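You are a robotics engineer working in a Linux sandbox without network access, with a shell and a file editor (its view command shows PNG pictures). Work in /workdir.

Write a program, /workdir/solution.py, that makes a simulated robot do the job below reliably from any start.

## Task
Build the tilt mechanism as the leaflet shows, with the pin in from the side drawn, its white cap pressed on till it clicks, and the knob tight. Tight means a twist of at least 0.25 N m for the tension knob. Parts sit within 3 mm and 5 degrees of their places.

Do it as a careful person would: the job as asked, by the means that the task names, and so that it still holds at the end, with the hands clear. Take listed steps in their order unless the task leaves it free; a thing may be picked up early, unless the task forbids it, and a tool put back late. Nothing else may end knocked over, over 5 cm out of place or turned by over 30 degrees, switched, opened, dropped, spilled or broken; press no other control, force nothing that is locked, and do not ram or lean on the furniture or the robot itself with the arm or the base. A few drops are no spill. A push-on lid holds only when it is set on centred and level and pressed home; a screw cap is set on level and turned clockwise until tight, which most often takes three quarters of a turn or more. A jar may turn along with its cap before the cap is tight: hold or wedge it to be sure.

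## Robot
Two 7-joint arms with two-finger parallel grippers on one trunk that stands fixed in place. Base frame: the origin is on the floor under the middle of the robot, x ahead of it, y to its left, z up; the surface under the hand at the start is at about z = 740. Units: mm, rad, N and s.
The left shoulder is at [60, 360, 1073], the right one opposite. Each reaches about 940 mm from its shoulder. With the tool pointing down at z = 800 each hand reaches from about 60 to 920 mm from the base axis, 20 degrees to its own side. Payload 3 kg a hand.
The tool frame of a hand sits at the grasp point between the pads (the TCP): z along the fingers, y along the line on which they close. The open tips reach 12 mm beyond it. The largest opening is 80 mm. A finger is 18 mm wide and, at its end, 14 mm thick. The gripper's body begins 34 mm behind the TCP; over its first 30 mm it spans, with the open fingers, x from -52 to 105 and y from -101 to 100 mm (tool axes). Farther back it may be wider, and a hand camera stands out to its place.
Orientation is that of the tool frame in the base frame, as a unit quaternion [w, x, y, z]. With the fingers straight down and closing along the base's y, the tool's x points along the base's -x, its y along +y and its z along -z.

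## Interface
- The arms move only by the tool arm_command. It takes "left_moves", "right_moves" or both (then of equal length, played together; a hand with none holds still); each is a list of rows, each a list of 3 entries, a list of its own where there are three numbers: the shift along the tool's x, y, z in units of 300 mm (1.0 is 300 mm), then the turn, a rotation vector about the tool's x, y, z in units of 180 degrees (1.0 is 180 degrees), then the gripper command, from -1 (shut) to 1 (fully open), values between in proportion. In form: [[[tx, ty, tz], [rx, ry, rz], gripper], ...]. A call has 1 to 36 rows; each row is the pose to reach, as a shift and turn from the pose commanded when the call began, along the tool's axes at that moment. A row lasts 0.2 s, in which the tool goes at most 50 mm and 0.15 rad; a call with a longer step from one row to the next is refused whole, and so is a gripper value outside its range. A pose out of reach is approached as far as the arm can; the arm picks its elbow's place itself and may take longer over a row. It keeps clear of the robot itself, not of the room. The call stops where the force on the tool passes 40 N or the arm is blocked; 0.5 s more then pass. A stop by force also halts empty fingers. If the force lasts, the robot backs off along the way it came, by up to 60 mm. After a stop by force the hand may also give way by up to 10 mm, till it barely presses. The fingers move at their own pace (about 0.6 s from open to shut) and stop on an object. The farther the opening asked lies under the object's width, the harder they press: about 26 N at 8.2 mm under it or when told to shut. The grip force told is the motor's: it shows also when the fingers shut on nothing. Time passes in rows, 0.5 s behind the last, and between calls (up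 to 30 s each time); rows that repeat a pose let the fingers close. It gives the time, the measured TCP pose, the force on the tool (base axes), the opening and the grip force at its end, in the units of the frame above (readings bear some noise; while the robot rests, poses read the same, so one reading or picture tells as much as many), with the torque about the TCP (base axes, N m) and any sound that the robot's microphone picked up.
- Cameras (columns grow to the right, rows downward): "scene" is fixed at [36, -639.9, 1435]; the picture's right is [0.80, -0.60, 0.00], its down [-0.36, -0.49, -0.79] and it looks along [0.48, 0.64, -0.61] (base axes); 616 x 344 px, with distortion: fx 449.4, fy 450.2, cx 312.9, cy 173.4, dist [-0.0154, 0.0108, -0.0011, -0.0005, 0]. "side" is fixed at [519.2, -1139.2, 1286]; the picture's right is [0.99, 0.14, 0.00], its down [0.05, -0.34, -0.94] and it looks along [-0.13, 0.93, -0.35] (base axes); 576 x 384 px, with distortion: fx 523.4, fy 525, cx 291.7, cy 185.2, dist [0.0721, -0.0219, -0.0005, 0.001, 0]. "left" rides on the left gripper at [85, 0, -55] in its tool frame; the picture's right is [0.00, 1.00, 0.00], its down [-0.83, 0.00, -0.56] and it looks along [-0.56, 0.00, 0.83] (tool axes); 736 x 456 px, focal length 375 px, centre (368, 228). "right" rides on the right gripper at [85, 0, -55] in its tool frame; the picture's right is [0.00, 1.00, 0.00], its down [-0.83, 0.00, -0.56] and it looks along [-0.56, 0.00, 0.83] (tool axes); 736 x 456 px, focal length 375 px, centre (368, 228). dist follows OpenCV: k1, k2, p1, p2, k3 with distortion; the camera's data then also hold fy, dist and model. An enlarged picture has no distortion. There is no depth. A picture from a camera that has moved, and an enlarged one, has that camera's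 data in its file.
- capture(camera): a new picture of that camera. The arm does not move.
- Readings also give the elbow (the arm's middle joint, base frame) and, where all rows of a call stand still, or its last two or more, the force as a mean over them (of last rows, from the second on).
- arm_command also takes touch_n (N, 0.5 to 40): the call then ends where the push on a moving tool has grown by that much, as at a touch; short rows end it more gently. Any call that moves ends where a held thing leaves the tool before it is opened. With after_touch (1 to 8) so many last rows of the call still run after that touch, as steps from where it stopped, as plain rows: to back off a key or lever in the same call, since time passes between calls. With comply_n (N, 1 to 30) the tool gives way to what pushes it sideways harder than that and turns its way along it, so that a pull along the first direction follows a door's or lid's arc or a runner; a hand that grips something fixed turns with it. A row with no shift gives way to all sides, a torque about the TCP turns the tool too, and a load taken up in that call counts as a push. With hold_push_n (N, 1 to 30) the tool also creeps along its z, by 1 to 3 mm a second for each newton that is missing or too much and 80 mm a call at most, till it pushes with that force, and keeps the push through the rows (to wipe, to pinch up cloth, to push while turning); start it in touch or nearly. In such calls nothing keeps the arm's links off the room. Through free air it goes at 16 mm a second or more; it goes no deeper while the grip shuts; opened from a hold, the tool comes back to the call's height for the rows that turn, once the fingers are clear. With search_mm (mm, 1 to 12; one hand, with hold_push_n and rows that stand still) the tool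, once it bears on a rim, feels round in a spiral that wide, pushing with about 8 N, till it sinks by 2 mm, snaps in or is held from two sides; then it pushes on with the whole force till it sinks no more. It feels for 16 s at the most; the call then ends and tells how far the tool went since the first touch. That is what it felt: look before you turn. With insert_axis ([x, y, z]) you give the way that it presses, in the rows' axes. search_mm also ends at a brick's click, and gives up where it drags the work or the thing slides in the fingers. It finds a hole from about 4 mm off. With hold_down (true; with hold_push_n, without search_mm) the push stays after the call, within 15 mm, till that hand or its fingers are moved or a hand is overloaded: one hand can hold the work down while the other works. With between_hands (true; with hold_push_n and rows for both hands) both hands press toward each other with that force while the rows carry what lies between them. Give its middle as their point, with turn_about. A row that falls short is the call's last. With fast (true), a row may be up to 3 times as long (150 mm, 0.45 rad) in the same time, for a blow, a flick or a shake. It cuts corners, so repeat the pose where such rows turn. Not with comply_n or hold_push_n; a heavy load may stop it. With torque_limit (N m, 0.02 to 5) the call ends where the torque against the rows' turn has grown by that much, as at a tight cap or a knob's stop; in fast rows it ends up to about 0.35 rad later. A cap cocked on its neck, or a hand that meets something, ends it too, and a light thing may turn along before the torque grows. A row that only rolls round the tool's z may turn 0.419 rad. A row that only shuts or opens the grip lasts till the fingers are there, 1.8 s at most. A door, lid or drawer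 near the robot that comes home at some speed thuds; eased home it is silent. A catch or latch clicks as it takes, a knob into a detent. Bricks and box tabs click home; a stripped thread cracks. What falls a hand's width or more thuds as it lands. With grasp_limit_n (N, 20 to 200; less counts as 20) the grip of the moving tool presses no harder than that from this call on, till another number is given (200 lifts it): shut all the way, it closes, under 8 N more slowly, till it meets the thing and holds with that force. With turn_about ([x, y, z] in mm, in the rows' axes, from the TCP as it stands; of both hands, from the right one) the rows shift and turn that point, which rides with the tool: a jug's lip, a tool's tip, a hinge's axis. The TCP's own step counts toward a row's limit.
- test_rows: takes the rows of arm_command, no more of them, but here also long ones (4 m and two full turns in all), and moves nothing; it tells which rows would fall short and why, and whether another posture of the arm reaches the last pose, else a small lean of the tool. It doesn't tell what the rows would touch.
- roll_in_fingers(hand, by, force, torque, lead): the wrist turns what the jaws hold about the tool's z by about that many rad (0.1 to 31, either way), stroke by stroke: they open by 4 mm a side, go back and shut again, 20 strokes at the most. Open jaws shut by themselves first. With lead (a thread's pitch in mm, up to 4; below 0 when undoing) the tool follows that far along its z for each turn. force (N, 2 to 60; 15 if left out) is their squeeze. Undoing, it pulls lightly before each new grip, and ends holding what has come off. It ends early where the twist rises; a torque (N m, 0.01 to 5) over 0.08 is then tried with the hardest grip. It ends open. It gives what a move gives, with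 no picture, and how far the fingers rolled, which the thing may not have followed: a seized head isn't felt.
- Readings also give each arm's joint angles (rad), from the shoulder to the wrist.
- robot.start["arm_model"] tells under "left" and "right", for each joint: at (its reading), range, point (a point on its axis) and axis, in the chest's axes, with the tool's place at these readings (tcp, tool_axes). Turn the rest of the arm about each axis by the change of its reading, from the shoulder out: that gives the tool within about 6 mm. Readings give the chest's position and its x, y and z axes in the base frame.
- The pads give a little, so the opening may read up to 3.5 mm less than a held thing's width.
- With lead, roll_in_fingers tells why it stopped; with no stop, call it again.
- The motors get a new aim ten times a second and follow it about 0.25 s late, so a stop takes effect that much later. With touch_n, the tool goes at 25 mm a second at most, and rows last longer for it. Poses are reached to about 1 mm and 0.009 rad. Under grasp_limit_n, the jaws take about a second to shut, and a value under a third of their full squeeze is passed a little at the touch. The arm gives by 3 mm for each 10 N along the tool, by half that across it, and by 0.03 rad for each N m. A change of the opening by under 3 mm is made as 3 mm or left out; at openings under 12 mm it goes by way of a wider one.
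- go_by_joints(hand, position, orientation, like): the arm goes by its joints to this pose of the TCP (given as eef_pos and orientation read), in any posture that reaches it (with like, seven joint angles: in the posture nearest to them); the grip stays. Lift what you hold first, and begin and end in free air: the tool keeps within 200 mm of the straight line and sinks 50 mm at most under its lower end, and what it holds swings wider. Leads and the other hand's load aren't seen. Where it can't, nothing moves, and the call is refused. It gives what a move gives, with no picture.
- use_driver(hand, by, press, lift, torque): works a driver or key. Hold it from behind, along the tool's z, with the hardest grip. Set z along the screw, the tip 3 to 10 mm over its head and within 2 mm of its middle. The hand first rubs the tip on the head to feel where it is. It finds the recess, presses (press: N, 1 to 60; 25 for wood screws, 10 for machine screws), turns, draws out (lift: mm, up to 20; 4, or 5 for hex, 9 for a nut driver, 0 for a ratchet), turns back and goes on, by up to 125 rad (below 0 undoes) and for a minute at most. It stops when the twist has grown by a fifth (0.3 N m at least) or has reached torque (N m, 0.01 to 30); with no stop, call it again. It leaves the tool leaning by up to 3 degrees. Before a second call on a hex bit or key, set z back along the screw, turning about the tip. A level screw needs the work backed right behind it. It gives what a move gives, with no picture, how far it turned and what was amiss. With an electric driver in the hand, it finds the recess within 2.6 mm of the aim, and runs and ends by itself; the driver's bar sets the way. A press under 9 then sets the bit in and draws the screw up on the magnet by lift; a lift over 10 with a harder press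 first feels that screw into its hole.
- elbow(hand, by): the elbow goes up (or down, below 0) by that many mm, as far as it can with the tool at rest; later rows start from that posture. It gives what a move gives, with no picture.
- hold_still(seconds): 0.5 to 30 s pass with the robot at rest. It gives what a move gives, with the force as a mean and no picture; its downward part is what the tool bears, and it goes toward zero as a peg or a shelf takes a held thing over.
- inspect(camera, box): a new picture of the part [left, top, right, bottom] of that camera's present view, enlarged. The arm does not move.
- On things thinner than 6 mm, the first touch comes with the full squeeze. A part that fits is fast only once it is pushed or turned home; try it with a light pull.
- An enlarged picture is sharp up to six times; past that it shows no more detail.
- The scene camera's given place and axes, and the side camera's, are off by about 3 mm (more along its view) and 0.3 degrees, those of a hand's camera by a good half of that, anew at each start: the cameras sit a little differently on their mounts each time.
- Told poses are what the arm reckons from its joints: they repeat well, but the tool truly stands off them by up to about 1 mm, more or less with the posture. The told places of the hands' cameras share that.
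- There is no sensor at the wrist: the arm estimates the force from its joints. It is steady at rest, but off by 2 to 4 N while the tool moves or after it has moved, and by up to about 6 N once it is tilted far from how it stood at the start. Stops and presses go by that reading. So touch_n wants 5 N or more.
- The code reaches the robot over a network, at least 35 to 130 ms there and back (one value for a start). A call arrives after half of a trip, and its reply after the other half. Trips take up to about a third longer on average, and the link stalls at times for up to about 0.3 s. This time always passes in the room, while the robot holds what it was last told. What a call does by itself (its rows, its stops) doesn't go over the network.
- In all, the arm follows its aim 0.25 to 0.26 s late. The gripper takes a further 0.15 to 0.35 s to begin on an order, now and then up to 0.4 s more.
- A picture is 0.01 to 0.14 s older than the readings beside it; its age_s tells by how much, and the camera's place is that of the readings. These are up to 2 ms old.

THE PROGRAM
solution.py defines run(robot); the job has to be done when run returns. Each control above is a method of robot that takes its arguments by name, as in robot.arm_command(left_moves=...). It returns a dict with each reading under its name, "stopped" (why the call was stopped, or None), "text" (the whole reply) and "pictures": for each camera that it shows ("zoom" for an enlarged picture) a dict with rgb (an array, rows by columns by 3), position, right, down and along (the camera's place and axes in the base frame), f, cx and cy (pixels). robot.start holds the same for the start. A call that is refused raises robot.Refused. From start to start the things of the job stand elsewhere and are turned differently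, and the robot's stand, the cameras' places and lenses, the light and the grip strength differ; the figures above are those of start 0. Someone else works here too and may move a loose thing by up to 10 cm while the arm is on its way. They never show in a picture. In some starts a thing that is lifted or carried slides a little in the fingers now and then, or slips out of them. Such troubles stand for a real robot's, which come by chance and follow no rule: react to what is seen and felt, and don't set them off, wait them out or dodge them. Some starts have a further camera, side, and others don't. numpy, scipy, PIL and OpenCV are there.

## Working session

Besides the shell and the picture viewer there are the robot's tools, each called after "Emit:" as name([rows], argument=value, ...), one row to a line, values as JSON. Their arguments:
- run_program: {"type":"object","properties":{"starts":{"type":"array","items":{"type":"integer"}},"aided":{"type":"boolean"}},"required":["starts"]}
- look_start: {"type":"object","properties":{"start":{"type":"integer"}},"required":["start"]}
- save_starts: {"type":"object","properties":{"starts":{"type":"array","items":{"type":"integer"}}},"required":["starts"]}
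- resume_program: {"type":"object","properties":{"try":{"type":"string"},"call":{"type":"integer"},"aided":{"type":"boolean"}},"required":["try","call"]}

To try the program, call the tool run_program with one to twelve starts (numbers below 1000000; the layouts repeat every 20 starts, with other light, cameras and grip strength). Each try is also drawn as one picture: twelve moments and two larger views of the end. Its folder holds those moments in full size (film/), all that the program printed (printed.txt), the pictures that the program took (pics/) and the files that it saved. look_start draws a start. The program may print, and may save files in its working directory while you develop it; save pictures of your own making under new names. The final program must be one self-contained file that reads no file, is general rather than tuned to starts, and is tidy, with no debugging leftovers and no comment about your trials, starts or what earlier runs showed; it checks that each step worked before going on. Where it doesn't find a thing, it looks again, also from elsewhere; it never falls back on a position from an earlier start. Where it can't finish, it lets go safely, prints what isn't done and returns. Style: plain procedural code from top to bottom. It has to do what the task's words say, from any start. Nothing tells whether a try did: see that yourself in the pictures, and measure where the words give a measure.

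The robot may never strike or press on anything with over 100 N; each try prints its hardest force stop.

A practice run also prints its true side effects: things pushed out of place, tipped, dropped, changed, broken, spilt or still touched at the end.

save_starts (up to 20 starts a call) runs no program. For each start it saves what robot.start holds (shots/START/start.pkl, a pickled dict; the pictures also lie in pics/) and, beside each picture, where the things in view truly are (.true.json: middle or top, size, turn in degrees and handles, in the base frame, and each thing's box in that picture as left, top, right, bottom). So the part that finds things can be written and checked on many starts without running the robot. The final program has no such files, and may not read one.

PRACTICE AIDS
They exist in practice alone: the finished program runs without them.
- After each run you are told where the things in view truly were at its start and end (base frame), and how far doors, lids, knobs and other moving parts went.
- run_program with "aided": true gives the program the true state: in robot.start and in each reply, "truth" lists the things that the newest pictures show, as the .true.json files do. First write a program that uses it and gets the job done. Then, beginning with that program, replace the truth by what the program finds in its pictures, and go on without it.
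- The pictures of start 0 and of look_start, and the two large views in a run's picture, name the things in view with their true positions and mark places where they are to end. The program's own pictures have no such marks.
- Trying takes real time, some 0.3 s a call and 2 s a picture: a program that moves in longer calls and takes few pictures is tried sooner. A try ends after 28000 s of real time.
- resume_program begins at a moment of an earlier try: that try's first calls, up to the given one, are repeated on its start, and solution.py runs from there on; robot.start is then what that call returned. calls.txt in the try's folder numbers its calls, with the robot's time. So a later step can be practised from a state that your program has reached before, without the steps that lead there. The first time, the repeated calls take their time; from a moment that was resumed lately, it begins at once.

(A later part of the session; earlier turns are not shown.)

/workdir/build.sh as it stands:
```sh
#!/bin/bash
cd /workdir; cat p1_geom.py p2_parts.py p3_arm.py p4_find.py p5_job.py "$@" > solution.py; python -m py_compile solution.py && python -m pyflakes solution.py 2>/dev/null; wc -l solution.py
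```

```bash
cd /workdir && grep -nE "see [0-9]+ . (stop|pin|plate)|SETBACK|#####|=====|plan" runs/051_start440/log.txt | cut -c1-220 | sed -n 1,120p
```

```text
1:===== finding the parts after call 2
6:   see 001 l plate 0.87 0.87/961 0.75/880  at [491.86   2.21 741.89] yaw -9.4 moved [   2.7     2.4     1.89   -0.42    0.08 -177.44]  
7:   see 002 l pin 0.77 0.77/320 0.46/308  at [445.42 383.42 767.36] yaw -90.2 moved [ 63.42   1.58  -2.64  -0.16   0.   179.79]   head 0.78/135
20:   see 011 l stop 0.95   at [306.79 -67.58 738.58] yaw -0.0 moved [ 0.79  0.42 -1.42  0.03 -0.07  0.  ]  
21:   see 012 l stop 0.94   at [264.98 106.91 738.69] yaw -0.0 moved [ 0.98  0.91 -1.31 -0.09 -0.   -0.  ]  
46:===== placing the plate after call 46
47:  plan plate right ready cost 2.28 [491.86   2.21 741.89] up [0. 0. 1.] gap 20.0 w 60 [-0. -0. 48.] tilt -0.00 last None
51:   see 029 r plate 0.82 0.82/895 0.64/894  at [492.41   0.88 742.78] yaw -9.4 moved [ 0.76 -1.23  0.89 -0.05 -0.05  0.04]  
52:  plan plate right ready cost -0.05 [492.41   0.88 742.78] up [0. 0. 1.] gap 20.0 w 60 [-0. -0. 48.] tilt -0.00 last None
55:   see 030 r plate 0.85   at [492.12   0.83 742.47] yaw -9.3 moved [-0.27 -0.09 -0.31 -0.05 -0.04  0.06]  
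62:   see 031 r plate 0.81   at [489.81  39.95 761.99] yaw -0.3 moved [ 0.02 -0.38  0.42 -0.06 -0.16  0.  ]  
67:   see 032 r plate 0.84   at [488.98  39.97 742.53] yaw 0.2 moved [ 0.16  0.14 -0.47 -0.06 -0.    0.02]  
68:===== the first rubber stop after call 66
69:  plan stop right ready cost 4.22 [306.79 -67.58 738.58] up [0. 0. 1.] gap 20.0 w 24 [-0.01 -0.    5.  ] tilt 0.18 last None
73:   see 033 r stop 0.90   at [307.32 -68.41 739.84] yaw -0.0 moved [ 0.52 -0.83  1.26  0.08 -0.01  0.  ]  
74:  plan stop right ready cost 2.61 [307.32 -68.41 739.84] up [0. 0. 1.] gap 20.0 w 24 [-0.01 -0.    5.  ] tilt 0.18 last None
77:   see 034 r stop 0.93   at [307.27 -68.48 739.91] yaw -0.0 moved [-0.05 -0.06  0.07 -0.04 -0.    0.  ]  
85:   see 035 r plate 0.84   at [488.33  40.6  742.93] yaw 0.2 moved [-0.65  0.63  0.4  -0.05 -0.    0.01]  
86:   see 036 r stop 0.94   at [567.66  41.6  768.04] yaw -74.7 moved [-1.23  0.2   0.03  0.26  0.4  -0.  ] [ 79.34   0.68  25.11   0.38   0.19 -74.96] 
90:   see 037 r plate 0.85   at [488.46  40.64 743.06] yaw 0.2 moved [ 0.13  0.04  0.13 -0.05 -0.06 -0.05]  
91:   see 038 r stop 0.93   at [567.78  40.85 769.26] yaw -74.7 moved [ 0.75  0.15  0.53 -0.14 -0.21  0.  ] [ 79.32  -0.04  26.2   -0.15   0.04 -74.89] 
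96:   see 039 r plate 0.84   at [488.54  40.61 742.85] yaw 0.2 moved [ 0.09 -0.03 -0.21 -0.09 -0.24  0.04]  
97:   see 040 r stop 1.00   at [567.24  41.05 747.24] yaw -75.0 moved [-0.21 -0.25  0.39  0.14 -0.07  0.  ] [ 78.7    0.14   4.39   0.07  -0.15 -75.22] 
98:##### PRETEND MOVED [25.0, 10.0]
99:===== the second rubber stop after call 94
100:  plan stop right ready cost 3.21 [264.98 106.91 738.69] up [0. 0. 1.] gap 20.0 w 24 [-0.01 -0.    5.  ] tilt -0.00 last None
104:   see 041 r stop 0.91   at [264.85 105.59 739.6 ] yaw -0.0 moved [-0.13 -1.32  0.9  -0.01 -0.01  0.  ]  
105:  plan stop right ready cost 1.51 [264.85 105.59 739.6 ] up [0. 0. 1.] gap 20.0 w 24 [-0.01 -0.    5.  ] tilt -0.00 last None
108:   see 042 r stop 0.97   at [264.74 105.63 739.45] yaw 0.0 moved [-0.11  0.04 -0.15 -0.08 -0.03 -0.  ]  
116:!!!!! SETBACK the right hand was stopped: stopped in row 2 (right hand): the force on the tool passed its limit at 40 N (the readings are from after the stop); the commanded pose is now the measured one
119:   see 043 r plate 0.23   at [513.58  50.32 741.95] yaw -0.1 moved [ 0.04 -0.29 -0.9   0.19  0.   -0.36]  
120:   see 044 r plate 0.25   at [513.82  50.39 741.83] yaw -0.2 moved [ 0.28 -0.22 -1.02  0.12 -0.16 -0.44]  
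121:   see 045 r plate 0.91 0.91/886 0.62/988  at [488.56  39.87 742.76] yaw 0.2 moved [ 2.56 -0.13 -0.24 -0.03 -0.02  0.2 ]  
122:!!!!! SETBACK the plate is not where it was
126:   see 046 r plate 0.92   at [488.4   39.75 742.91] yaw 0.2 moved [-0.16 -0.12  0.15 -0.07 -0.02 -0.05]  
129:   see 047 r plate 0.80   at [488.43  39.78 742.73] yaw 0.1 moved [ 0.03  0.03 -0.18  0.04 -0.13 -0.02]  
130:   see 048 r stop 0.96   at [421.68  39.23 768.55] yaw -14.9 moved [ 0.3  -0.28  1.1  -0.57 -1.14 -0.  ] [-66.75  -0.39  25.82  -0.62  -1.15 -15.  ] 
135:   see 049 r plate 0.90   at [488.3   39.61 742.99] yaw 0.1 moved [-0.13 -0.17  0.26 -0.09 -0.06 -0.01]  
136:   see 050 r stop 0.98   at [421.76  39.62 746.92] yaw -14.9 moved [-0.56  0.   -0.07 -0.09  0.02  0.  ] [-66.54   0.15   3.93  -0.09   0.03 -15.  ] 
137:===== the housing after call 129
138:  plan housing right ready cost 0.80 [382.7  198.52 738.44] up [0. 0. 1.] gap 20.0 w 37 [-45   0  47] tilt -0.00 last None
143:  plan housing left RELAY cost 11.16 [411.29 205.53 739.74] up [-0.  0.  1.] gap 20.0 w 37 [-45   0  47] tilt -0.00 last 0.0
148:  plan housing left RELAY cost 9.35 [411.43 205.37 739.28] up [-0.  0.  1.] gap 20.0 w 37 [-45   0  47] tilt -0.00 last 0.0
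166:  plan housing left ready cost 2.52 [318.76 135.56 740.  ] up [0. 0. 1.] gap 20.0 w 37 [-45   0  47] tilt -0.00 last None
171:  plan housing left ready cost 0.85 [317.67 135.48 739.27] up [-0.  0.  1.] gap 20.0 w 37 [-45   0  47] tilt -0.00 last None
183:   see 060 l plate 0.91   at [488.74  39.21 743.07] yaw 0.1 moved [ 0.43 -0.41  0.08 -0.04 -0.11 -0.01]  
191:   see 064 l plate 0.90   at [488.65  39.55 743.02] yaw 0.1 moved [-0.09  0.34 -0.05 -0.13 -0.13 -0.  ]  
193:##### PRETEND MOVED [-15.0, -15.0]
194:===== the pin after call 182
195:  plan pin left ready cost 4.90 [445.42 383.42 767.36] up [-0.  0.  1.] gap 20.0 w 18 [-7  0  0] tilt -0.33 last None
197:   see 066 l pin 0.83 0.83/302 0.36/273  at [444.58 380.47 769.47] yaw -90.1 moved [ 2.95 -0.83  2.11 -0.   -0.1   0.14]   head 0.90/162
198:  plan pin left ready cost 3.36 [444.58 380.47 769.47] up [-0.  0.  1.] gap 20.0 w 18 [-7  0  0] tilt -0.33 last None
201:   see 067 l pin 0.81   at [444.09 380.72 769.99] yaw -90.1 moved [-0.26 -0.5   0.52 -0.   -0.11 -0.06]   head 0.86/161
209:   see 068 l plate 0.23   at [472.77  22.02 741.44] yaw -0.4 moved [-0.89 -2.52 -1.58 -0.14  0.   -0.54]  
210:   see 069 l plate 0.45   at [483.3   30.47 739.53] yaw -0.8 moved [ 9.67  5.9  -3.49  0.25  0.36 -0.91]  
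211:   see 070 l plate 0.66 0.66/51 0.62/51 0.54/33  at [470.92 259.69 751.8 ] yaw 90.3 moved [-2.87 84.74 11.8  -0.2   0.31 90.34]  
212:   see 071 l plate 0.61 0.61/51 0.54/30  at [470.9  259.83 751.66] yaw 88.2 moved [ 1.16  0.01  0.64 -2.13  0.5  -2.13]  
213:!!!!! SETBACK the plate is not where it was
220:   see 072 l plate 0.86 0.86/1049 0.57/1073  at [488.99  40.22 742.19] yaw -0.0 moved [-0.01  0.22 -0.81  0.47  0.27 -0.01]  
229:   see 075 l plate 0.89   at [487.94  38.72 743.29] yaw 0.1 moved [-1.05 -1.5   1.11 -0.16 -0.22  0.16]  
230:   see 076 l pin 0.75   at [488.51 155.61 772.76] yaw -90.6 moved [-2.08 -0.63  1.21 -0.    0.03 -0.74] [  0.87 116.89  29.47   0.13   0.19 -90.78] 
231:   see 077 l pin 0.90 0.90/114 0.89/113 0.89/113 up [-0.16 -0.    0.99] at [488.7  154.11 770.37] yaw -89.8 moved [-0.57 -0.44 -1.17  0.01  8.98  0.05] [  1.07 115.38  27.08   7.17   7.21 -89.78] 
232:   see 078 l pin 0.92  up [-0.16 -0.    0.99] at [488.68 154.12 770.38] yaw -89.9 moved [-0.02 -0.02  0.    0.    0.04 -0.01] [  1.04 115.4   27.09   7.2    7.24 -89.79] 
235:   see 079 l plate 0.83   at [487.91  38.66 743.44] yaw 0.1 moved [-0.02 -0.06  0.15 -0.21 -0.23 -0.04]  
236:   see 080 l pin 0.94   at [487.41 152.35 770.54] yaw -89.8 moved [ 0.38  0.53 -0.06  0.   -0.06  0.02] [ -0.28 113.69  27.09  -0.4   -0.05 -89.93] 
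239:   see 081 l plate 0.91   at [488.02  38.6  743.41] yaw 0.4 moved [ 0.11 -0.06 -0.03 -0.26 -0.3   0.3 ]  
241:   see 082 l plate 0.88   at [488.13  38.52 743.45] yaw 0.3 moved [ 0.11 -0.08  0.04 -0.23 -0.28 -0.14]  
243:   see 083 l plate 0.86   at [488.37  38.36 743.32] yaw 0.3 moved [ 0.23 -0.16 -0.13 -0.26 -0.27  0.03]  
245:   see 084 l plate 0.87   at [488.14  38.64 743.18] yaw 0.3 moved [-0.22  0.28 -0.14 -0.3  -0.27 -0.01]  
248:   see 085 l plate 0.81   at [488.49  38.28 743.27] yaw 0.2 moved [ 0.35 -0.36  0.09 -0.18 -0.25 -0.07]  
249:   see 086 l pin 0.90   at [488.21  68.17 770.12] yaw -89.9 moved [ 0.11 -0.16 -0.85 -0.    0.06 -0.1 ] [ -0.16  29.89  26.85   0.05   0.05 -90.11]  head 0.90/162
250:===== the cap after call 236
251:  plan cap right ready cost 6.36 [ 356.46 -129.32  769.34] up [0. 0. 1.] gap 20.0 w 18 [-8.5  0.  -0. ] tilt -0.33 last None
256:  plan cap right ready cost 4.30 [ 357.   -132.07  768.92] up [0. 0. 1.] gap 20.0 w 18 [-8.5  0.  -0. ] tilt -0.33 last None
266:   see 089 r plate 0.93   at [488.59  39.04 742.63] yaw 0.3 moved [ 0.1   0.76 -0.64 -0.16 -0.03  0.02]  
270:   see 091 r plate 0.94   at [488.57  38.9  742.75] yaw 0.2 moved [-0.02 -0.14  0.11  0.08 -0.04 -0.01]  
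274:   see 093 l plate 0.88   at [488.83  38.1  743.37] yaw 0.1 moved [ 0.25 -0.8   0.62 -0.06 -0.15 -0.1 ]  
276:   see 094 l plate 0.87   at [488.31  38.61 743.56] yaw 0.2 moved [-0.51  0.51  0.2  -0.25 -0.26  0.07]  
278:   see 095 r plate 0.95   at [488.66  38.92 742.77] yaw 0.2 moved [ 0.35  0.31 -0.8   0.11 -0.04  0.01]  
282:   see 097 r plate 0.86   at [488.32  39.14 742.83] yaw 0.2 moved [-0.35  0.22  0.06  0.07 -0.07 -0.02]  
290:   see 098 r plate 0.88   at [489.01  38.75 742.51] yaw 0.3 moved [ 0.69 -0.39 -0.32 -0.18  0.04  0.1 ]  
292:   see 099 r plate 0.94   at [488.53  38.74 743.01] yaw 0.2 moved [-0.47 -0.01  0.5   0.11 -0.06 -0.1 ]  
308:   see 100 r plate 0.87   at [488.71  38.87 742.7 ] yaw 0.3 moved [ 0.18  0.14 -0.31 -0.1   0.    0.08]  
310:===== leaving after call 287
```

View /workdir/runs/051_start440/film.png

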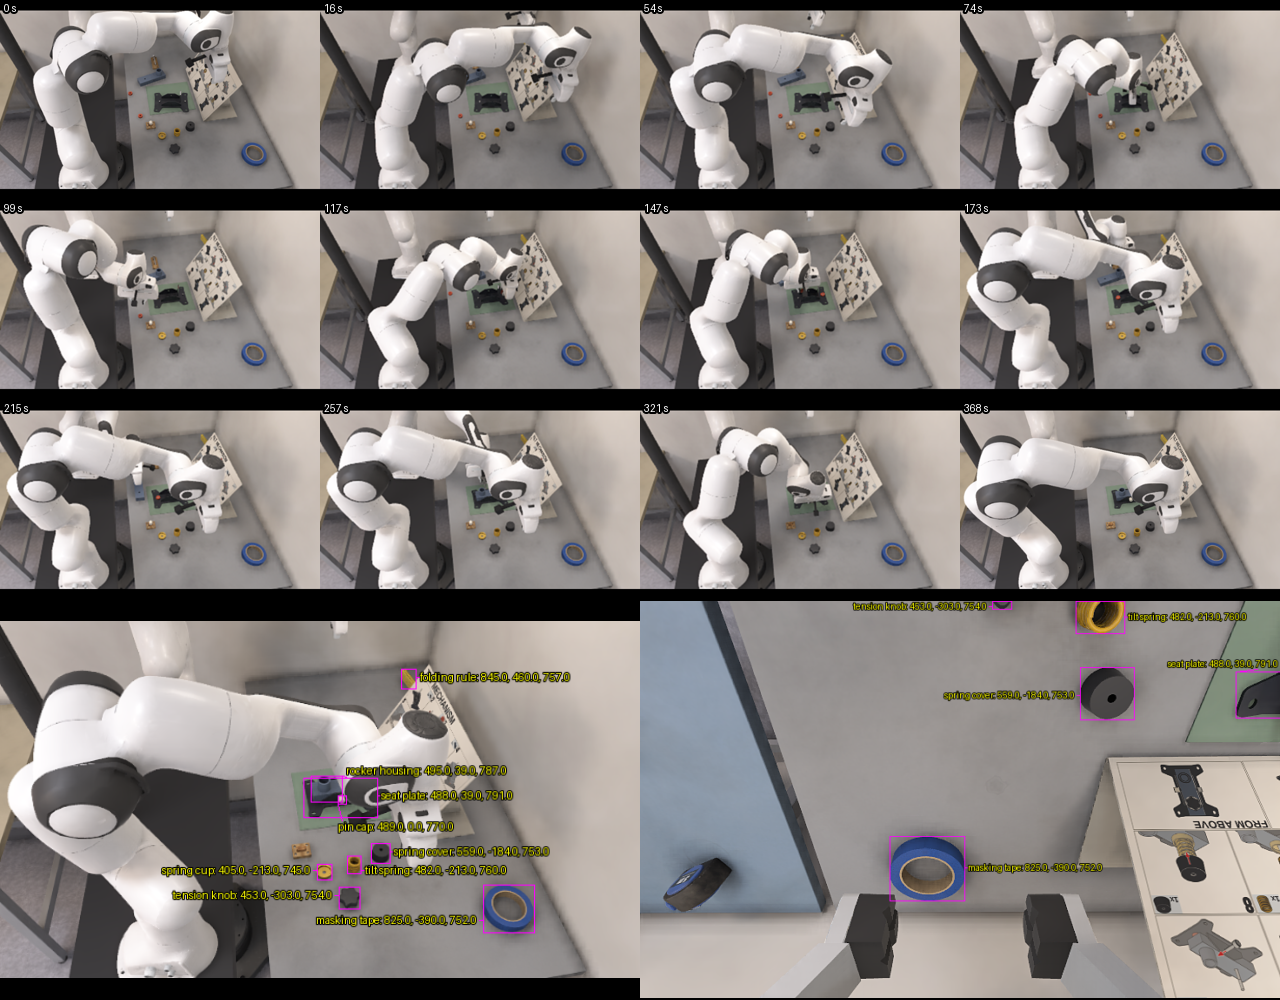

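```bash
cd /workdir && mkdir -p bak7 && cp p?_*.py bak7/ && ./build.sh debug.py
```

```text
1884 solution.py
```

Emit:
run_program(starts=[464,465,466,467,468,469,470,471,472,473,474,475])

```text
start 464: the program ran to its end; ended at 604 s after 379 calls; force stops 0; side effects: none; picture: runs/052_start464/film.png
truly, at the start (base frame, mm): seat plate middle [545.0, 152.0, 791.0], turned -54.0 degrees; rubber stop middle [552.0, 304.0, 745.0], turned 141.0 degrees; rubber stop middle [467.0, 323.0, 745.0], turned -180.0 degrees; rocker housing middle [724.0, 412.0, 770.0], turned -38.0 degrees; pivot pin middle [595.0, 452.0, 770.0], turned 0.0 degrees; spring cup middle [699.0, -73.0, 745.0], turned -109.0 degrees; tilt spring middle [595.0, -104.0, 760.0], turned 123.0 degrees; spring cover middle [723.0, -178.0, 753.0], turned 172.0 degrees; pin cap middle [507.0, -40.0, 769.0], turned 180.0 degrees; tension knob middle [548.0, -256.0, 754.0], turned -159.0 degrees; leaflet middle [892.0, 4.0, 873.0], turned -92.0 degrees
truly, at the end (base frame, mm): seat plate middle [588.0, 103.0, 791.0], turned -90.0 degrees; rubber stop middle [522.0, 104.0, 752.0], turned 112.0 degrees; rubber stop middle [667.0, 103.0, 752.0], turned -135.0 degrees; rocker housing middle [593.0, 103.0, 787.0], turned -90.0 degrees; pivot pin middle [588.0, 104.0, 770.0], turned 0.0 degrees; spring cup middle [638.0, 103.0, 790.0], turned -114.0 degrees; tilt spring middle [638.0, 104.0, 808.0], turned 105.0 degrees; spring cover middle [639.0, 104.0, 817.0], turned -158.0 degrees; pin cap middle [588.0, 64.0, 770.0], turned -180.0 degrees; tension knob middle [638.0, 104.0, 845.0], turned -15.0 degrees
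The tilt mechanism is built.

start 465: the program ran to its end; ended at 786 s after 517 calls; force stops 0; side effects: none; picture: runs/052_start465/film.png
truly, at the start (base frame, mm): seat plate middle [658.0, 39.0, 791.0], turned 98.0 degrees; rubber stop middle [436.0, 306.0, 745.0], turned 129.0 degrees; rubber stop middle [466.0, 449.0, 745.0], turned 84.0 degrees; rocker housing middle [724.0, 258.0, 770.0], turned -138.0 degrees; pivot pin middle [595.0, 352.0, 770.0], turned 0.0 degrees; spring cup middle [466.0, -83.0, 745.0], turned 25.0 degrees; tilt spring middle [459.0, 20.0, 760.0], turned -5.0 degrees; spring cover middle [762.0, -245.0, 753.0], turned 45.0 degrees; pin cap middle [507.0, -140.0, 769.0], turned 180.0 degrees; tension knob middle [670.0, -152.0, 754.0], turned 172.0 degrees
truly, at the end (base frame, mm): seat plate middle [636.0, 34.0, 791.0], turned -90.0 degrees; rubber stop middle [715.0, 34.0, 752.0], turned 172.0 degrees; rubber stop middle [570.0, 34.0, 752.0], turned -173.0 degrees; rocker housing middle [641.0, 35.0, 787.0], turned -90.0 degrees; pivot pin middle [636.0, 35.0, 770.0], turned 0.0 degrees; spring cup middle [686.0, 34.0, 790.0], turned 39.0 degrees; tilt spring middle [687.0, 35.0, 808.0], turned 37.0 degrees; spring cover middle [686.0, 34.0, 817.0], turned 60.0 degrees; pin cap middle [636.0, -6.0, 770.0], turned 180.0 degrees; tension knob middle [686.0, 33.0, 845.0], turned -132.0 degrees
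the pin: the pin has slipped out of the fingers
the knob: the knob has slipped out of the fingers
the knob: the knob has slipped out of the fingers
The tilt mechanism is built.

start 466: the program ran to its end; ended at 660 s after 423 calls; force stops 1, the hardest at 40 N; side effects: none; picture: runs/052_start466/film.png
truly, at the start (base frame, mm): seat plate middle [421.0, -87.0, 791.0], turned -122.0 degrees; rubber stop middle [531.0, 292.0, 745.0], turned -7.0 degrees; rubber stop middle [372.0, 166.0, 745.0], turned -29.0 degrees; rocker housing middle [495.0, 132.0, 770.0], turned -105.0 degrees; pivot pin middle [445.0, 252.0, 770.0], turned 0.0 degrees; spring cup middle [509.0, -306.0, 745.0], turned -158.0 degrees; tilt spring middle [310.0, -278.0, 760.0], turned 174.0 degrees; spring cover middle [602.0, -219.0, 753.0], turned -93.0 degrees; pin cap middle [357.0, -240.0, 769.0], turned 180.0 degrees; tension knob middle [497.0, -385.0, 754.0], turned -140.0 degrees; leaflet middle [782.0, -44.0, 873.0], turned -102.0 degrees; masking tape middle [825.0, -490.0, 752.0], turned -90.0 degrees
truly, at the end (base frame, mm): seat plate middle [493.0, -62.0, 791.0], turned -90.0 degrees; rubber stop middle [572.0, -62.0, 752.0], turned -168.0 degrees; rocker housing middle [500.0, -62.0, 787.0], turned -91.0 degrees; pivot pin middle [493.0, -61.0, 770.0], turned 0.0 degrees; spring cup middle [543.0, -62.0, 790.0], turned -129.0 degrees; tilt spring middle [543.0, -63.0, 808.0], turned 95.0 degrees; spring cover middle [543.0, -62.0, 817.0], turned -50.0 degrees; pin cap middle [493.0, -102.0, 770.0], turned 180.0 degrees; tension knob middle [543.0, -62.0, 845.0], turned -12.0 degrees; masking tape middle [825.0, -490.0, 752.0],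 turned -90.0 degrees; folding rule middle [845.0, 360.0, 757.0], turned -80.0 degrees
the first rubber stop: the stop is not under the hand
The tilt mechanism is built.

start 467: the program ran to its end; ended at 622 s after 396 calls; force stops 0; side effects: none; picture: runs/052_start467/film.png
truly, at the start (base frame, mm): seat plate middle [707.0, 149.0, 791.0], turned 75.0 degrees; rubber stop middle [704.0, 441.0, 745.0], turned -51.0 degrees; rubber stop middle [487.0, 124.0, 745.0], turned -116.0 degrees; rocker housing middle [543.0, 406.0, 770.0], turned 32.0 degrees; pivot pin middle [644.0, 452.0, 770.0], turned 0.0 degrees; spring cup middle [630.0, -291.0, 745.0], turned -117.0 degrees; tilt spring middle [568.0, -117.0, 760.0], turned -108.0 degrees; spring cover middle [774.0, -59.0, 753.0], turned -67.0 degrees; pin cap middle [557.0, -40.0, 769.0], turned 180.0 degrees; tension knob middle [677.0, -128.0, 754.0], turned 69.0 degrees
truly, at the end (base frame, mm): seat plate middle [623.0, 89.0, 791.0], turned -90.0 degrees; rubber stop middle [557.0, 90.0, 752.0], turned -97.0 degrees; rubber stop middle [702.0, 88.0, 752.0], turned -84.0 degrees; rocker housing middle [629.0, 88.0, 787.0], turned -91.0 degrees; pivot pin middle [622.0, 90.0, 770.0], turned 0.0 degrees; spring cup middle [672.0, 88.0, 790.0], turned 2.0 degrees; tilt spring middle [672.0, 88.0, 808.0], turned -114.0 degrees; spring cover middle [672.0, 89.0, 817.0], turned -53.0 degrees; pin cap middle [622.0, 49.0, 770.0], turned 179.0 degrees; tension knob middle [673.0, 88.0, 845.0], turned -125.0 degrees
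placing the plate: the plate has slipped out of the fingers
The tilt mechanism is built.

start 468: the program ran to its end; ended at 519 s after 326 calls; force stops 0; side effects: none; picture: runs/052_start468/film.png
truly, at the start (base frame, mm): seat plate middle [615.0, -64.0, 791.0], turned -91.0 degrees; rubber stop middle [656.0, 132.0, 745.0], turned 69.0 degrees; rubber stop middle [502.0, 380.0, 745.0], turned 138.0 degrees; rocker housing middle [665.0, 266.0, 770.0], turned -9.0 degrees; pivot pin middle [595.0, 302.0, 770.0], turned 0.0 degrees; spring cup middle [448.0, -138.0, 745.0], turned -108.0 degrees; tilt spring middle [590.0, -326.0, 760.0], turned 7.0 degrees; spring cover middle [877.0, -309.0, 753.0], turned -106.0 degrees; pin cap middle [507.0, -190.0, 769.0], turned 180.0 degrees; tension knob middle [645.0, -205.0, 754.0], turned -85.0 degrees
truly, at the end (base frame, mm): seat plate middle [638.0, -12.0, 791.0], turned -90.0 degrees; rubber stop middle [717.0, -12.0, 752.0], turned 174.0 degrees; rubber stop middle [572.0, -11.0, 752.0], turned 108.0 degrees; rocker housing middle [645.0, -11.0, 787.0], turned -90.0 degrees; pivot pin middle [638.0, -11.0, 770.0], turned 0.0 degrees; spring cup middle [688.0, -12.0, 790.0], turned -123.0 degrees; tilt spring middle [688.0, -12.0, 808.0], turned 21.0 degrees; spring cover middle [688.0, -11.0, 817.0], turned -61.0 degrees; pin cap middle [638.0, -52.0, 770.0], turned 180.0 degrees; tension knob middle [688.0, -12.0, 845.0], turned 50.0 degrees
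The tilt mechanism is built.

start 469: the program ran to its end; ended at 546 s after 338 calls; force stops 0; side effects: none; picture: runs/052_start469/film.png
truly, at the start (base frame, mm): seat plate middle [592.0, 93.0, 791.0], turned 30.0 degrees; rubber stop middle [471.0, 365.0, 745.0], turned -12.0 degrees; rubber stop middle [417.0, 161.0, 745.0], turned 127.0 degrees; rocker housing middle [591.0, 300.0, 770.0], turned -90.0 degrees; pivot pin middle [544.0, 402.0, 770.0], turned 0.0 degrees; spring cup middle [669.0, -88.0, 745.0], turned 128.0 degrees; tilt spring middle [524.0, -196.0, 760.0], turned 26.0 degrees; spring cover middle [409.0, -13.0, 753.0], turned -124.0 degrees; pin cap middle [457.0, -90.0, 769.0], turned 180.0 degrees; tension knob middle [638.0, -225.0, 754.0], turned 118.0 degrees; leaflet middle [871.0, -21.0, 873.0], turned -83.0 degrees
truly, at the end (base frame, mm): seat plate middle [589.0, 90.0, 791.0], turned -91.0 degrees; rubber stop middle [524.0, 92.0, 752.0], turned -70.0 degrees; rubber stop middle [669.0, 89.0, 752.0], turned 180.0 degrees; rocker housing middle [596.0, 90.0, 787.0], turned -91.0 degrees; pivot pin middle [590.0, 92.0, 770.0], turned -1.0 degrees; spring cup middle [639.0, 90.0, 790.0], turned 142.0 degrees; tilt spring middle [640.0, 90.0, 808.0], turned 24.0 degrees; spring cover middle [640.0, 90.0, 817.0], turned -124.0 degrees; pin cap middle [589.0, 51.0, 770.0], turned 179.0 degrees; tension knob middle [639.0, 90.0, 845.0], turned -113.0 degrees
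The tilt mechanism is built.

start 470: the program ran to its end; ended at 724 s after 452 calls; force stops 0; side effects: none; picture: runs/052_start470/film.png
truly, at the start (base frame, mm): seat plate middle [699.0, 135.0, 791.0], turned -86.0 degrees; rubber stop middle [508.0, 139.0, 745.0], turned 29.0 degrees; rubber stop middle [469.0, 202.0, 745.0], turned 114.0 degrees; rocker housing middle [784.0, 432.0, 770.0], turned -9.0 degrees; pivot pin middle [645.0, 452.0, 770.0], turned 0.0 degrees; spring cup middle [729.0, -21.0, 745.0], turned -72.0 degrees; tilt spring middle [498.0, 27.0, 760.0], turned -93.0 degrees; spring cover middle [693.0, -192.0, 753.0], turned -31.0 degrees; pin cap middle [557.0, -40.0, 769.0], turned 180.0 degrees; tension knob middle [663.0, 290.0, 754.0], turned -156.0 degrees
truly, at the end (base frame, mm): seat plate middle [644.0, 93.0, 791.0], turned -90.0 degrees; rubber stop middle [579.0, 94.0, 752.0], turned -89.0 degrees; rubber stop middle [724.0, 92.0, 752.0], turned -172.0 degrees; rocker housing middle [650.0, 93.0, 787.0], turned -91.0 degrees; pivot pin middle [644.0, 94.0, 770.0], turned 0.0 degrees; spring cup middle [694.0, 92.0, 790.0], turned -61.0 degrees; tilt spring middle [694.0, 92.0, 808.0], turned -44.0 degrees; spring cover middle [694.0, 92.0, 817.0], turned -18.0 degrees; pin cap middle [644.0, 53.0, 770.0], turned 180.0 degrees; tension knob middle [694.0, 92.0, 845.0], turned -28.0 degrees
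the second rubber stop: the stop has slipped out of the fingers
the second rubber stop: the stop is not in its seat
the cap: the cap has slipped out of the fingers
The tilt mechanism is built.

start 471: the program ran to its end; ended at 631 s after 400 calls; force stops 1, the hardest at 40 N; side effects: none; picture: runs/052_start471/film.png
truly, at the start (base frame, mm): seat plate middle [470.0, 71.0, 791.0], turned 173.0 degrees; rubber stop middle [392.0, 242.0, 745.0], turned -30.0 degrees; rubber stop middle [580.0, 250.0, 745.0], turned 60.0 degrees; rocker housing middle [521.0, 332.0, 770.0], turned 179.0 degrees; pivot pin middle [444.0, 352.0, 770.0], turned 0.0 degrees; spring cup middle [491.0, -358.0, 745.0], turned -104.0 degrees; tilt spring middle [663.0, -323.0, 760.0], turned -157.0 degrees; spring cover middle [330.0, -59.0, 753.0], turned 133.0 degrees; pin cap middle [357.0, -140.0, 769.0], turned 180.0 degrees; tension knob middle [485.0, -206.0, 754.0], turned -140.0 degrees; leaflet middle [739.0, 57.0, 873.0], turned -88.0 degrees
truly, at the end (base frame, mm): seat plate middle [490.0, 41.0, 791.0], turned -90.0 degrees; rubber stop middle [424.0, 42.0, 752.0], turned -77.0 degrees; rubber stop middle [569.0, 41.0, 752.0], turned 74.0 degrees; rocker housing middle [495.0, 42.0, 787.0], turned -91.0 degrees; pivot pin middle [489.0, 42.0, 770.0], turned 0.0 degrees; spring cup middle [539.0, 41.0, 790.0], turned -60.0 degrees; tilt spring middle [540.0, 41.0, 808.0], turned -148.0 degrees; spring cover middle [540.0, 41.0, 817.0], turned 133.0 degrees; pin cap middle [489.0, 2.0, 770.0], turned 180.0 degrees; tension knob middle [540.0, 41.0, 845.0], turned -18.0 degrees; masking tape middle [825.0, -390.0, 752.0], turned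 -90.0 degrees; folding rule middle [845.0, 460.0, 757.0], turned -80.0 degrees
the second rubber stop: the stop has slipped out of the fingers
the spring: the spring has slipped out of the fingers
The tilt mechanism is built.

start 472: the program ran to its end; ended at 611 s after 383 calls; force stops 0; side effects: none; picture: runs/052_start472/film.png
truly, at the start (base frame, mm): seat plate middle [697.0, 101.0, 791.0], turned 1.0 degrees; rubber stop middle [472.0, 401.0, 745.0], turned 23.0 degrees; rubber stop middle [437.0, 8.0, 745.0], turned 161.0 degrees; rocker housing middle [493.0, 275.0, 770.0], turned -66.0 degrees; pivot pin middle [594.0, 402.0, 770.0], turned 0.0 degrees; spring cup middle [651.0, -347.0, 745.0], turned -85.0 degrees; tilt spring middle [432.0, -101.0, 760.0], turned 161.0 degrees; spring cover middle [746.0, -124.0, 753.0], turned -99.0 degrees; pin cap middle [507.0, -90.0, 769.0], turned 180.0 degrees; tension knob middle [545.0, -178.0, 754.0], turned 4.0 degrees
truly, at the end (base frame, mm): seat plate middle [607.0, 79.0, 791.0], turned -90.0 degrees; rubber stop middle [541.0, 78.0, 752.0], turned -5.0 degrees; rubber stop middle [686.0, 79.0, 752.0], turned -109.0 degrees; rocker housing middle [613.0, 80.0, 787.0], turned -90.0 degrees; pivot pin middle [607.0, 81.0, 770.0], turned 0.0 degrees; spring cup middle [657.0, 80.0, 790.0], turned -56.0 degrees; tilt spring middle [657.0, 79.0, 808.0], turned 144.0 degrees; spring cover middle [657.0, 80.0, 817.0], turned -85.0 degrees; pin cap middle [607.0, 40.0, 770.0], turned -180.0 degrees; tension knob middle [657.0, 79.0, 845.0], turned 108.0 degrees
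the housing: the housing is not under the hand
The tilt mechanism is built.

start 473: the program ran to its end; ended at 559 s after 347 calls; force stops 0; side effects: none; picture: runs/052_start473/film.png
truly, at the start (base frame, mm): seat plate middle [582.0, -54.0, 791.0], turned -174.0 degrees; rubber stop middle [448.0, 98.0, 745.0], turned 24.0 degrees; rubber stop middle [620.0, 154.0, 745.0], turned 34.0 degrees; rocker housing middle [710.0, 261.0, 770.0], turned -64.0 degrees; pivot pin middle [595.0, 302.0, 770.0], turned 0.0 degrees; spring cup middle [680.0, -368.0, 745.0], turned 69.0 degrees; tilt spring middle [559.0, -275.0, 760.0], turned -160.0 degrees; spring cover middle [476.0, -309.0, 753.0], turned 140.0 degrees; pin cap middle [507.0, -190.0, 769.0], turned 180.0 degrees; tension knob middle [710.0, -269.0, 754.0], turned 119.0 degrees
truly, at the end (base frame, mm): seat plate middle [638.0, -9.0, 791.0], turned -89.0 degrees; rubber stop middle [717.0, -8.0, 752.0], turned 116.0 degrees; rubber stop middle [572.0, -9.0, 752.0], turned 20.0 degrees; rocker housing middle [644.0, -8.0, 787.0], turned -90.0 degrees; pivot pin middle [638.0, -8.0, 770.0], turned 1.0 degrees; spring cup middle [688.0, -9.0, 790.0], turned 99.0 degrees; tilt spring middle [687.0, -9.0, 808.0], turned -149.0 degrees; spring cover middle [687.0, -8.0, 817.0], turned 156.0 degrees; pin cap middle [638.0, -49.0, 770.0], turned -179.0 degrees; tension knob middle [688.0, -9.0, 845.0], turned -68.0 degrees
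The tilt mechanism is built.

start 474: the program ran to its end; ended at 635 s after 398 calls; force stops 0; side effects: none; picture: runs/052_start474/film.png
truly, at the start (base frame, mm): seat plate middle [617.0, 81.0, 791.0], turned 178.0 degrees; rubber stop middle [685.0, 422.0, 745.0], turned -162.0 degrees; rubber stop middle [439.0, 247.0, 745.0], turned 146.0 degrees; rocker housing middle [708.0, 265.0, 770.0], turned -106.0 degrees; pivot pin middle [594.0, 352.0, 770.0], turned 0.0 degrees; spring cup middle [570.0, -182.0, 745.0], turned 170.0 degrees; tilt spring middle [458.0, -298.0, 760.0], turned 46.0 degrees; spring cover middle [758.0, -147.0, 753.0], turned 22.0 degrees; pin cap middle [507.0, -140.0, 769.0], turned 180.0 degrees; tension knob middle [582.0, -296.0, 754.0], turned -150.0 degrees
truly, at the end (base frame, mm): seat plate middle [633.0, 41.0, 791.0], turned -90.0 degrees; rubber stop middle [567.0, 41.0, 752.0], turned 168.0 degrees; rubber stop middle [712.0, 41.0, 752.0], turned -154.0 degrees; rocker housing middle [639.0, 41.0, 787.0], turned -90.0 degrees; pivot pin middle [633.0, 42.0, 770.0], turned 0.0 degrees; spring cup middle [683.0, 42.0, 790.0], turned 154.0 degrees; tilt spring middle [684.0, 42.0, 808.0], turned 46.0 degrees; spring cover middle [683.0, 42.0, 817.0], turned 36.0 degrees; pin cap middle [633.0, 1.0, 770.0], turned -180.0 degrees; tension knob middle [683.0, 41.0, 845.0], turned -18.0 degrees
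the cover: the cover is not under the hand
The tilt mechanism is built.

start 475: the program ran to its end; ended at 622 s after 408 calls; force stops 0; side effects: none; picture: runs/052_start475/film.png
truly, at the start (base frame, mm): seat plate middle [609.0, -100.0, 790.0], turned -89.0 degrees; rubber stop middle [481.0, 329.0, 745.0], turned 54.0 degrees; rubber stop middle [711.0, 336.0, 745.0], turned -24.0 degrees; rocker housing middle [433.0, 207.0, 770.0], turned -24.0 degrees; pivot pin middle [545.0, 352.0, 770.0], turned 0.0 degrees; spring cup middle [428.0, -301.0, 745.0], turned 161.0 degrees; tilt spring middle [396.0, -156.0, 760.0], turned -42.0 degrees; spring cover middle [680.0, -251.0, 753.0], turned 26.0 degrees; pin cap middle [457.0, -140.0, 769.0], turned 180.0 degrees; tension knob middle [506.0, -296.0, 754.0], turned 176.0 degrees
truly, at the end (base frame, mm): seat plate middle [591.0, 40.0, 791.0], turned -90.0 degrees; rubber stop middle [669.0, 40.0, 752.0], turned 22.0 degrees; rubber stop middle [524.0, 40.0, 752.0], turned -57.0 degrees; rocker housing middle [598.0, 40.0, 787.0], turned -90.0 degrees; pivot pin middle [591.0, 41.0, 770.0], turned 1.0 degrees; spring cup middle [641.0, 40.0, 790.0], turned -169.0 degrees; tilt spring middle [641.0, 39.0, 808.0], turned -28.0 degrees; spring cover middle [641.0, 40.0, 817.0], turned 40.0 degrees; pin cap middle [591.0, 0.0, 770.0], turned -180.0 degrees; tension knob middle [641.0, 40.0, 845.0], turned -36.0 degrees
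The tilt mechanism is built.
```

```bash
cd /workdir && for s in 466 471; do echo == $s; grep -n -B6 -A4 "passed its limit" runs/052_start$s/log.txt | cut -c1-260; done; grep -nE "see [0-9]+ . stop|SETBACK|=====" runs/052_start466/log.txt | cut -c1-200 | head -30
```

```text
== 466
56-      [55 t=54] r 2 [421.9 -88.6 775.9] yaw 148 F [-0.5 -0.1  1.6] Mz 0.02 o 59.9 g 40.8 q [ 0.37  0.39  0.22 -1.72] Ey -274 {'grasp_limit_n': 200} 
57-      [56 t=55] r 1 [422.2 -89.4 793.7] yaw 148 F [-2.4  1.2 -8.1] Mz 0.04 o 59.9 g 41.2 q [ 0.33  0.34  0.26 -1.75] Ey -281  
58-      [57 t=57] r 5 [494.3 -62.1 795.5] yaw 180 F [-1.6  1.2 -7.2] Mz 0.05 o 59.9 g 40.4 q [ 0.22  0.48  0.34 -2.29] Ey -287  
59-   see 024 r plate 0.81   at [490.86 -62.41 762.78] yaw -0.4 moved [-0.82 -0.61  0.17 -0.34 -0.29 -0.25]  
60-      [59 t=58] r 1 [495.3 -61.7 796.1] yaw -180 F [-0.2 -1.  -8.3] Mz 0.01 o 59.9 g 40.9 q [ 0.21  0.48  0.35 -2.3 ] Ey -288 {'touch_n': 12} 
61-      [60 t=60] r 9 [495.7 -61.6 775.9] yaw -180 F [ 0.3 -1.4 -3.7] Mz -0.19 o 59.9 g 42.0 q [ 0.24  0.53  0.31 -2.27] Ey -281 {'touch_n': 8} 
62:      [61 t=61] r 2 [496.4 -61.4 776. ] yaw -180 F [0.2 0.5 0.4] Mz -0.03 o 72.2 g 0.1 q [ 0.24  0.53  0.31 -2.27] Ey -281 {'grasp_limit_n': 200} stops so far: 1, the hardest at 40 N | stopped in row 1 (right hand): the force on the tool passed its limit at
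63-      [62 t=62] r 3 [495.8 -61.7 832.1] yaw -180 F [-0.6 -0.5  0.7] Mz -0.12 o 72.2 g 0.1 q [ 0.17  0.39  0.41 -2.33] Ey -296  stops so far: 1, the hardest at 40 N
64-   see 025 r plate 0.85   at [491.75 -62.18 743.11] yaw -0.0 moved [-0.58 -0.18  0.11 -0.13 -0.02  0.04]  
65-===== the first rubber stop after call 63
66-  plan stop left ready cost 4.54 [531.42 292.06 740.41] up [0. 0. 1.] gap 20.0 w 24 [-0.01 -0.    5.  ] tilt 0.18 last None
== 471
38-      [37 t=25] r 2 [467.6  66.8 866.3] yaw 83 F [1.3 0.5 2.5] Mz 0.05 o 74.0 g 0.0 q [ 0.48  0.44  0.34 -0.48] Ey -242 {'grasp_limit_n': 200} 
39-      [38 t=28] r 4 [468.2  68.9 804.4] yaw 83 F [1.  2.4 1.6] Mz -0.02 o 74.0 g 0.0 q [ 0.51  0.58  0.29 -0.45] Ey -223 {'touch_n': 12} 
40-   see 020 r plate 0.87   at [469.17  71.66 742.78] yaw -96.8 moved [ 0.15  0.14  0.07 -0.1  -0.1   0.  ]  
41-      [40 t=30] r 3 [469.3  68.9 775.5] yaw 83 F [2.3 1.7 1.9] Mz 0.21 o 74.0 g 0.0 q [ 0.53  0.65  0.27 -0.43] Ey -213 {'touch_n': 8} 
42-      [41 t=32] r 2 [469.3  68.9 775.6] yaw 83 F [2.3 1.9 1.7] Mz 0.23 o 64.0 g 0.0 q [ 0.53  0.64  0.27 -0.43] Ey -213 {'grasp_limit_n': 200} 
43-      [42 t=33] r 2 [469.1  68.9 775.6] yaw 83 F [-0.6 -5.   9.2] Mz 0.06 o 59.7 g 17.4 q [ 0.53  0.64  0.26 -0.43] Ey -213 {'grasp_limit_n': 20} 
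44:      [43 t=34] r 2 [467.5  69.  776. ] yaw 83 F [3.4 2.7 0.5] Mz 0.12 o 60.1 g 38.7 q [ 0.53  0.64  0.26 -0.43] Ey -213 {'grasp_limit_n': 200} stops so far: 1, the hardest at 40 N | stopped in row 2 (right hand): the force on the tool passed its limit at 4
45-      [44 t=35] r 1 [466.7  68.6 796.2] yaw 83 F [ 0.5  0.8 -8.4] Mz -0.13 o 60.1 g 38.8 q [ 0.52  0.59  0.28 -0.44] Ey -220  stops so far: 1, the hardest at 40 N
46-      [45 t=38] r 13 [492.1  39.5 795.7] yaw 180 F [ 1.3  1.7 -8.4] Mz -0.11 o 60.1 g 39.0 q [ 0.15  0.68  0.58 -1.97] Ey -277  stops so far: 1, the hardest at 40 N
47-   see 021 r plate 0.85   at [488.98  38.69 762.82] yaw -0.3 moved [-0.4  -2.19  0.35 -0.16  0.06  0.29]  
48-      [47 t=39] r 1 [492.4  41.3 796.4] yaw -180 F [ 1.6  1.4 -9.1] Mz -0.03 o 60.1 g 38.9 q [ 0.15  0.68  0.58 -1.98] Ey -277 {'touch_n': 12} stops so far: 1, the hardest at 40 N
1:===== finding the parts after call 2
8:   see 003 l stop 0.92   at [531.42 292.06 740.41] yaw 0.0 moved [ 0.42  0.06  0.41  0.12  0.06 -0.  ]  
22:   see 013 l stop 0.89   at [372.16 166.39 740.08] yaw 0.0 moved [ 0.16  0.39  0.08 -0.08  0.    0.  ]  
43:===== placing the plate after call 43
65:===== the first rubber stop after call 63
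71:   see 026 l stop 0.91   at [532.41 291.57 740.58] yaw 0.0 moved [ 0.99 -0.49  0.16 -0.03 -0.05 -0.  ]  
75:   see 027 l stop 0.29   at [534.85 293.37 740.08] yaw 0.0 moved [ 2.44  1.8  -0.49  0.02 -0.03  0.  ]  
76:!!!!! SETBACK the stop is not under the hand
85:   see 028 l stop 0.92   at [372.61 163.82 740.16] yaw -0.0 moved [ 0.45 -2.57  0.09 -0.06  0.02 -0.  ]  
89:   see 029 l stop 0.95   at [372.72 164.31 740.29] yaw -0.0 moved [ 0.11  0.49  0.13 -0.07  0.01 -0.  ]  
102:   see 031 l stop 0.91   at [572.37 -61.67 845.64] yaw -150.2 moved [-1.14  0.68 -0.56  0.25 -0.32  0.  ] [  80.      0.04  101.94   -0.31   -0.75 -150.4 ] 
106:   see 033 l stop 0.96   at [571.62 -61.45 768.8 ] yaw -149.7 moved [-0.56  0.12  0.26  0.05  0.21  0.  ] [  79.09    0.19   24.98    0.16   -0.08 -149.94] 
111:   see 035 l stop 0.95   at [571.23 -61.89 769.12] yaw -149.7 moved [ 0.26 -0.33 -0.37 -0.06  0.28 -0.  ] [  78.79   -0.3    25.32    0.51    0.1  -149.94] 
117:   see 037 l stop 1.00   at [571.29 -61.59 747.81] yaw -149.7 moved [ 0.13 -0.44  0.15  0.03  0.08 -0.  ] [  78.67    0.32    4.15    0.11   -0.01 -149.94] 
118:===== the second rubber stop after call 112
125:   see 038 l stop 0.91   at [575.16 335.04 740.46] yaw -0.0 moved [-0.84 -1.96  0.46  0.1  -0.02  0.  ]  
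130:   see 040 l stop 0.91   at [576.35 334.69 740.82] yaw -0.0 moved [ 1.19 -0.35  0.36  0.01 -0.01  0.  ]  
134:   see 041 l stop 0.93   at [575.96 334.69 740.46] yaw -0.0 moved [-0.39  0.   -0.36  0.03 -0.03  0.  ]  
143:   see 043 l stop 0.96   at [427.8  -61.41 798.82] yaw -44.7 moved [ 0.69  1.96  0.97 -1.32  2.44 -0.  ] [-65.9    0.96  54.92  -0.26   2.84 -44.98] 
144:   see 044 l stop 0.95 0.95/171 0.94/172 0.94/172  at [427.8  -61.4  798.76] yaw -45.0 moved [ 0.68  1.97  0.91 -1.33  2.43 -0.3 ] [-65.91   0.97  54.86  -0.28   2.84 -45.27] 
145:   see 045 l stop 0.96   at [427.78 -61.25 798.84] yaw -45.0 moved [-0.12  0.09  0.07  0.01  0.1  -0.  ] [-65.93   1.12  54.94  -0.23   2.93 -45.27] 
149:   see 047 l stop 0.95   at [427.25 -62.16 768.67] yaw -45.0 moved [-0.06  0.06 -0.12  0.12  0.06 -0.  ] [-66.44   0.01  24.79   0.22   0.01 -45.25] 
156:   see 049 l stop 0.97   at [427.91 -62.56 747.9 ] yaw -44.5 moved [ 0.13  0.06 -0.36  0.08 -0.15  0.  ] [-65.86  -0.05   3.64   0.02  -0.18 -44.78] 
157:===== the housing after call 149
180:===== the pin after call 170
210:===== the cap after call 198
267:===== the cup after call 248
309:===== the spring after call 288
338:===== the cover after call 315
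361:===== the knob after call 336
```

```bash
cd /workdir && cat t40.py | head -40; python t40.py 052 2>&1 | tail -15 | cut -c1-200
```

```text
import re,glob
for f in sorted(glob.glob('runs/046_*/log.txt')+glob.glob('runs/047*/log.txt')):
    L=open(f).read().split('\n')
    out=[];prev=None;g=None
    for i,l in enumerate(L):
        m=re.search(r'\] [lr] (\S+) \[\s*(\S+)\s+(\S+)\s+(\S+?)\s*\] yaw (\S+) .*Mz (\S+) o (\S+) g (\S+)',l)
        if not m: continue
        if 'hold_push_n' in l:
            hs=[float(re.search(r'Mz (\S+)',x).group(1)) for x in L[i+1:i+11] if 'hold_still' in x]
            out.append('%.0f(%.2f/%.2f)'%(z0-float(m.group(4)),sorted(hs)[-2]-un,min(hs)-un) if len(hs)>2 else '?'); g=m.group(8)
        elif m.group(1)=='hold_still':
            if prev!='hold_still' and 'hold_push_n' not in L[i-1]: un=float(m.group(6)); z0=float(m.group(4)); out.append('|')
        prev=m.group(1)
    if g: print(f.split('/')[1],'g',g,' '.join(out))
046_start409 g 19.8 | 1(0.19/0.03) 1(0.39/0.17) 2(0.28/-0.18) 2(0.32/-0.29) 2(0.43/-0.13) 2(0.71/-0.05)
046_start413 g 35.8 | 0(0.46/-0.04) 1(0.59/-0.51) 1(0.58/-0.47) 1(0.68/-0.37)
046_start416 g 32.5 | 0(0.20/-0.08) 1(0.26/-0.43) 2(0.52/-0.46) 2(0.57/-0.61) 2(0.45/-0.61) 2(0.81/-0.61)
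046_start418 g 38.2 | -0(0.31/-0.34) 1(0.52/-0.48) 1(0.57/-0.57) 1(0.79/-0.69)
047_start432 g 29.3 | 0(0.43/0.14) 1(0.45/-0.04) 1(0.49/-0.12) 1(0.60/-0.26) 1(0.64/-0.35)
047_start433 g 27.9 | 0(0.15/-0.26) 1(0.04/-0.10) 2(0.36/-0.27) 2(0.45/-0.20) 2(0.64/-0.47)
047_start434 g 41.0 | 0(0.72/0.14)
047_start435 g 28.6 | 0(0.33/0.02) 1(0.45/0.23) 2(0.62/-0.06)
047_start436 g 34.4 | 0(0.18/-0.29) 1(0.50/-0.47) 1(0.48/-0.68) 1(0.52/-0.42) 1(0.59/0.30) 1(0.88/-0.36)
047_start437 g 38.0 | 0(0.26/-0.07) 2(0.56/-0.37) 2(0.59/-0.50) 2(0.58/-0.45) 2(0.76/-0.43)
047_start438 g 27.8 | 0(0.26/-0.01) 1(0.71/-0.26)
047_start439 g 20.5 | 0(0.34/0.05) 1(0.28/0.14) 2(0.58/0.06) 2(0.71/0.05)
047_start441 g 42.3 | 0(0.47/-0.18) 1(0.50/-0.48) 1(0.65/-0.48)
047_start442 g 30.0 | 0(0.31/-0.09) 1(0.35/-0.20) 2(0.45/-0.24) 2(0.44/-0.24) 2(0.74/-0.52)
047_start443 g 41.2 | 0(0.15/-0.21) 2(0.26/-0.49) 2(0.32/-0.52) 2(0.64/-0.36)
```

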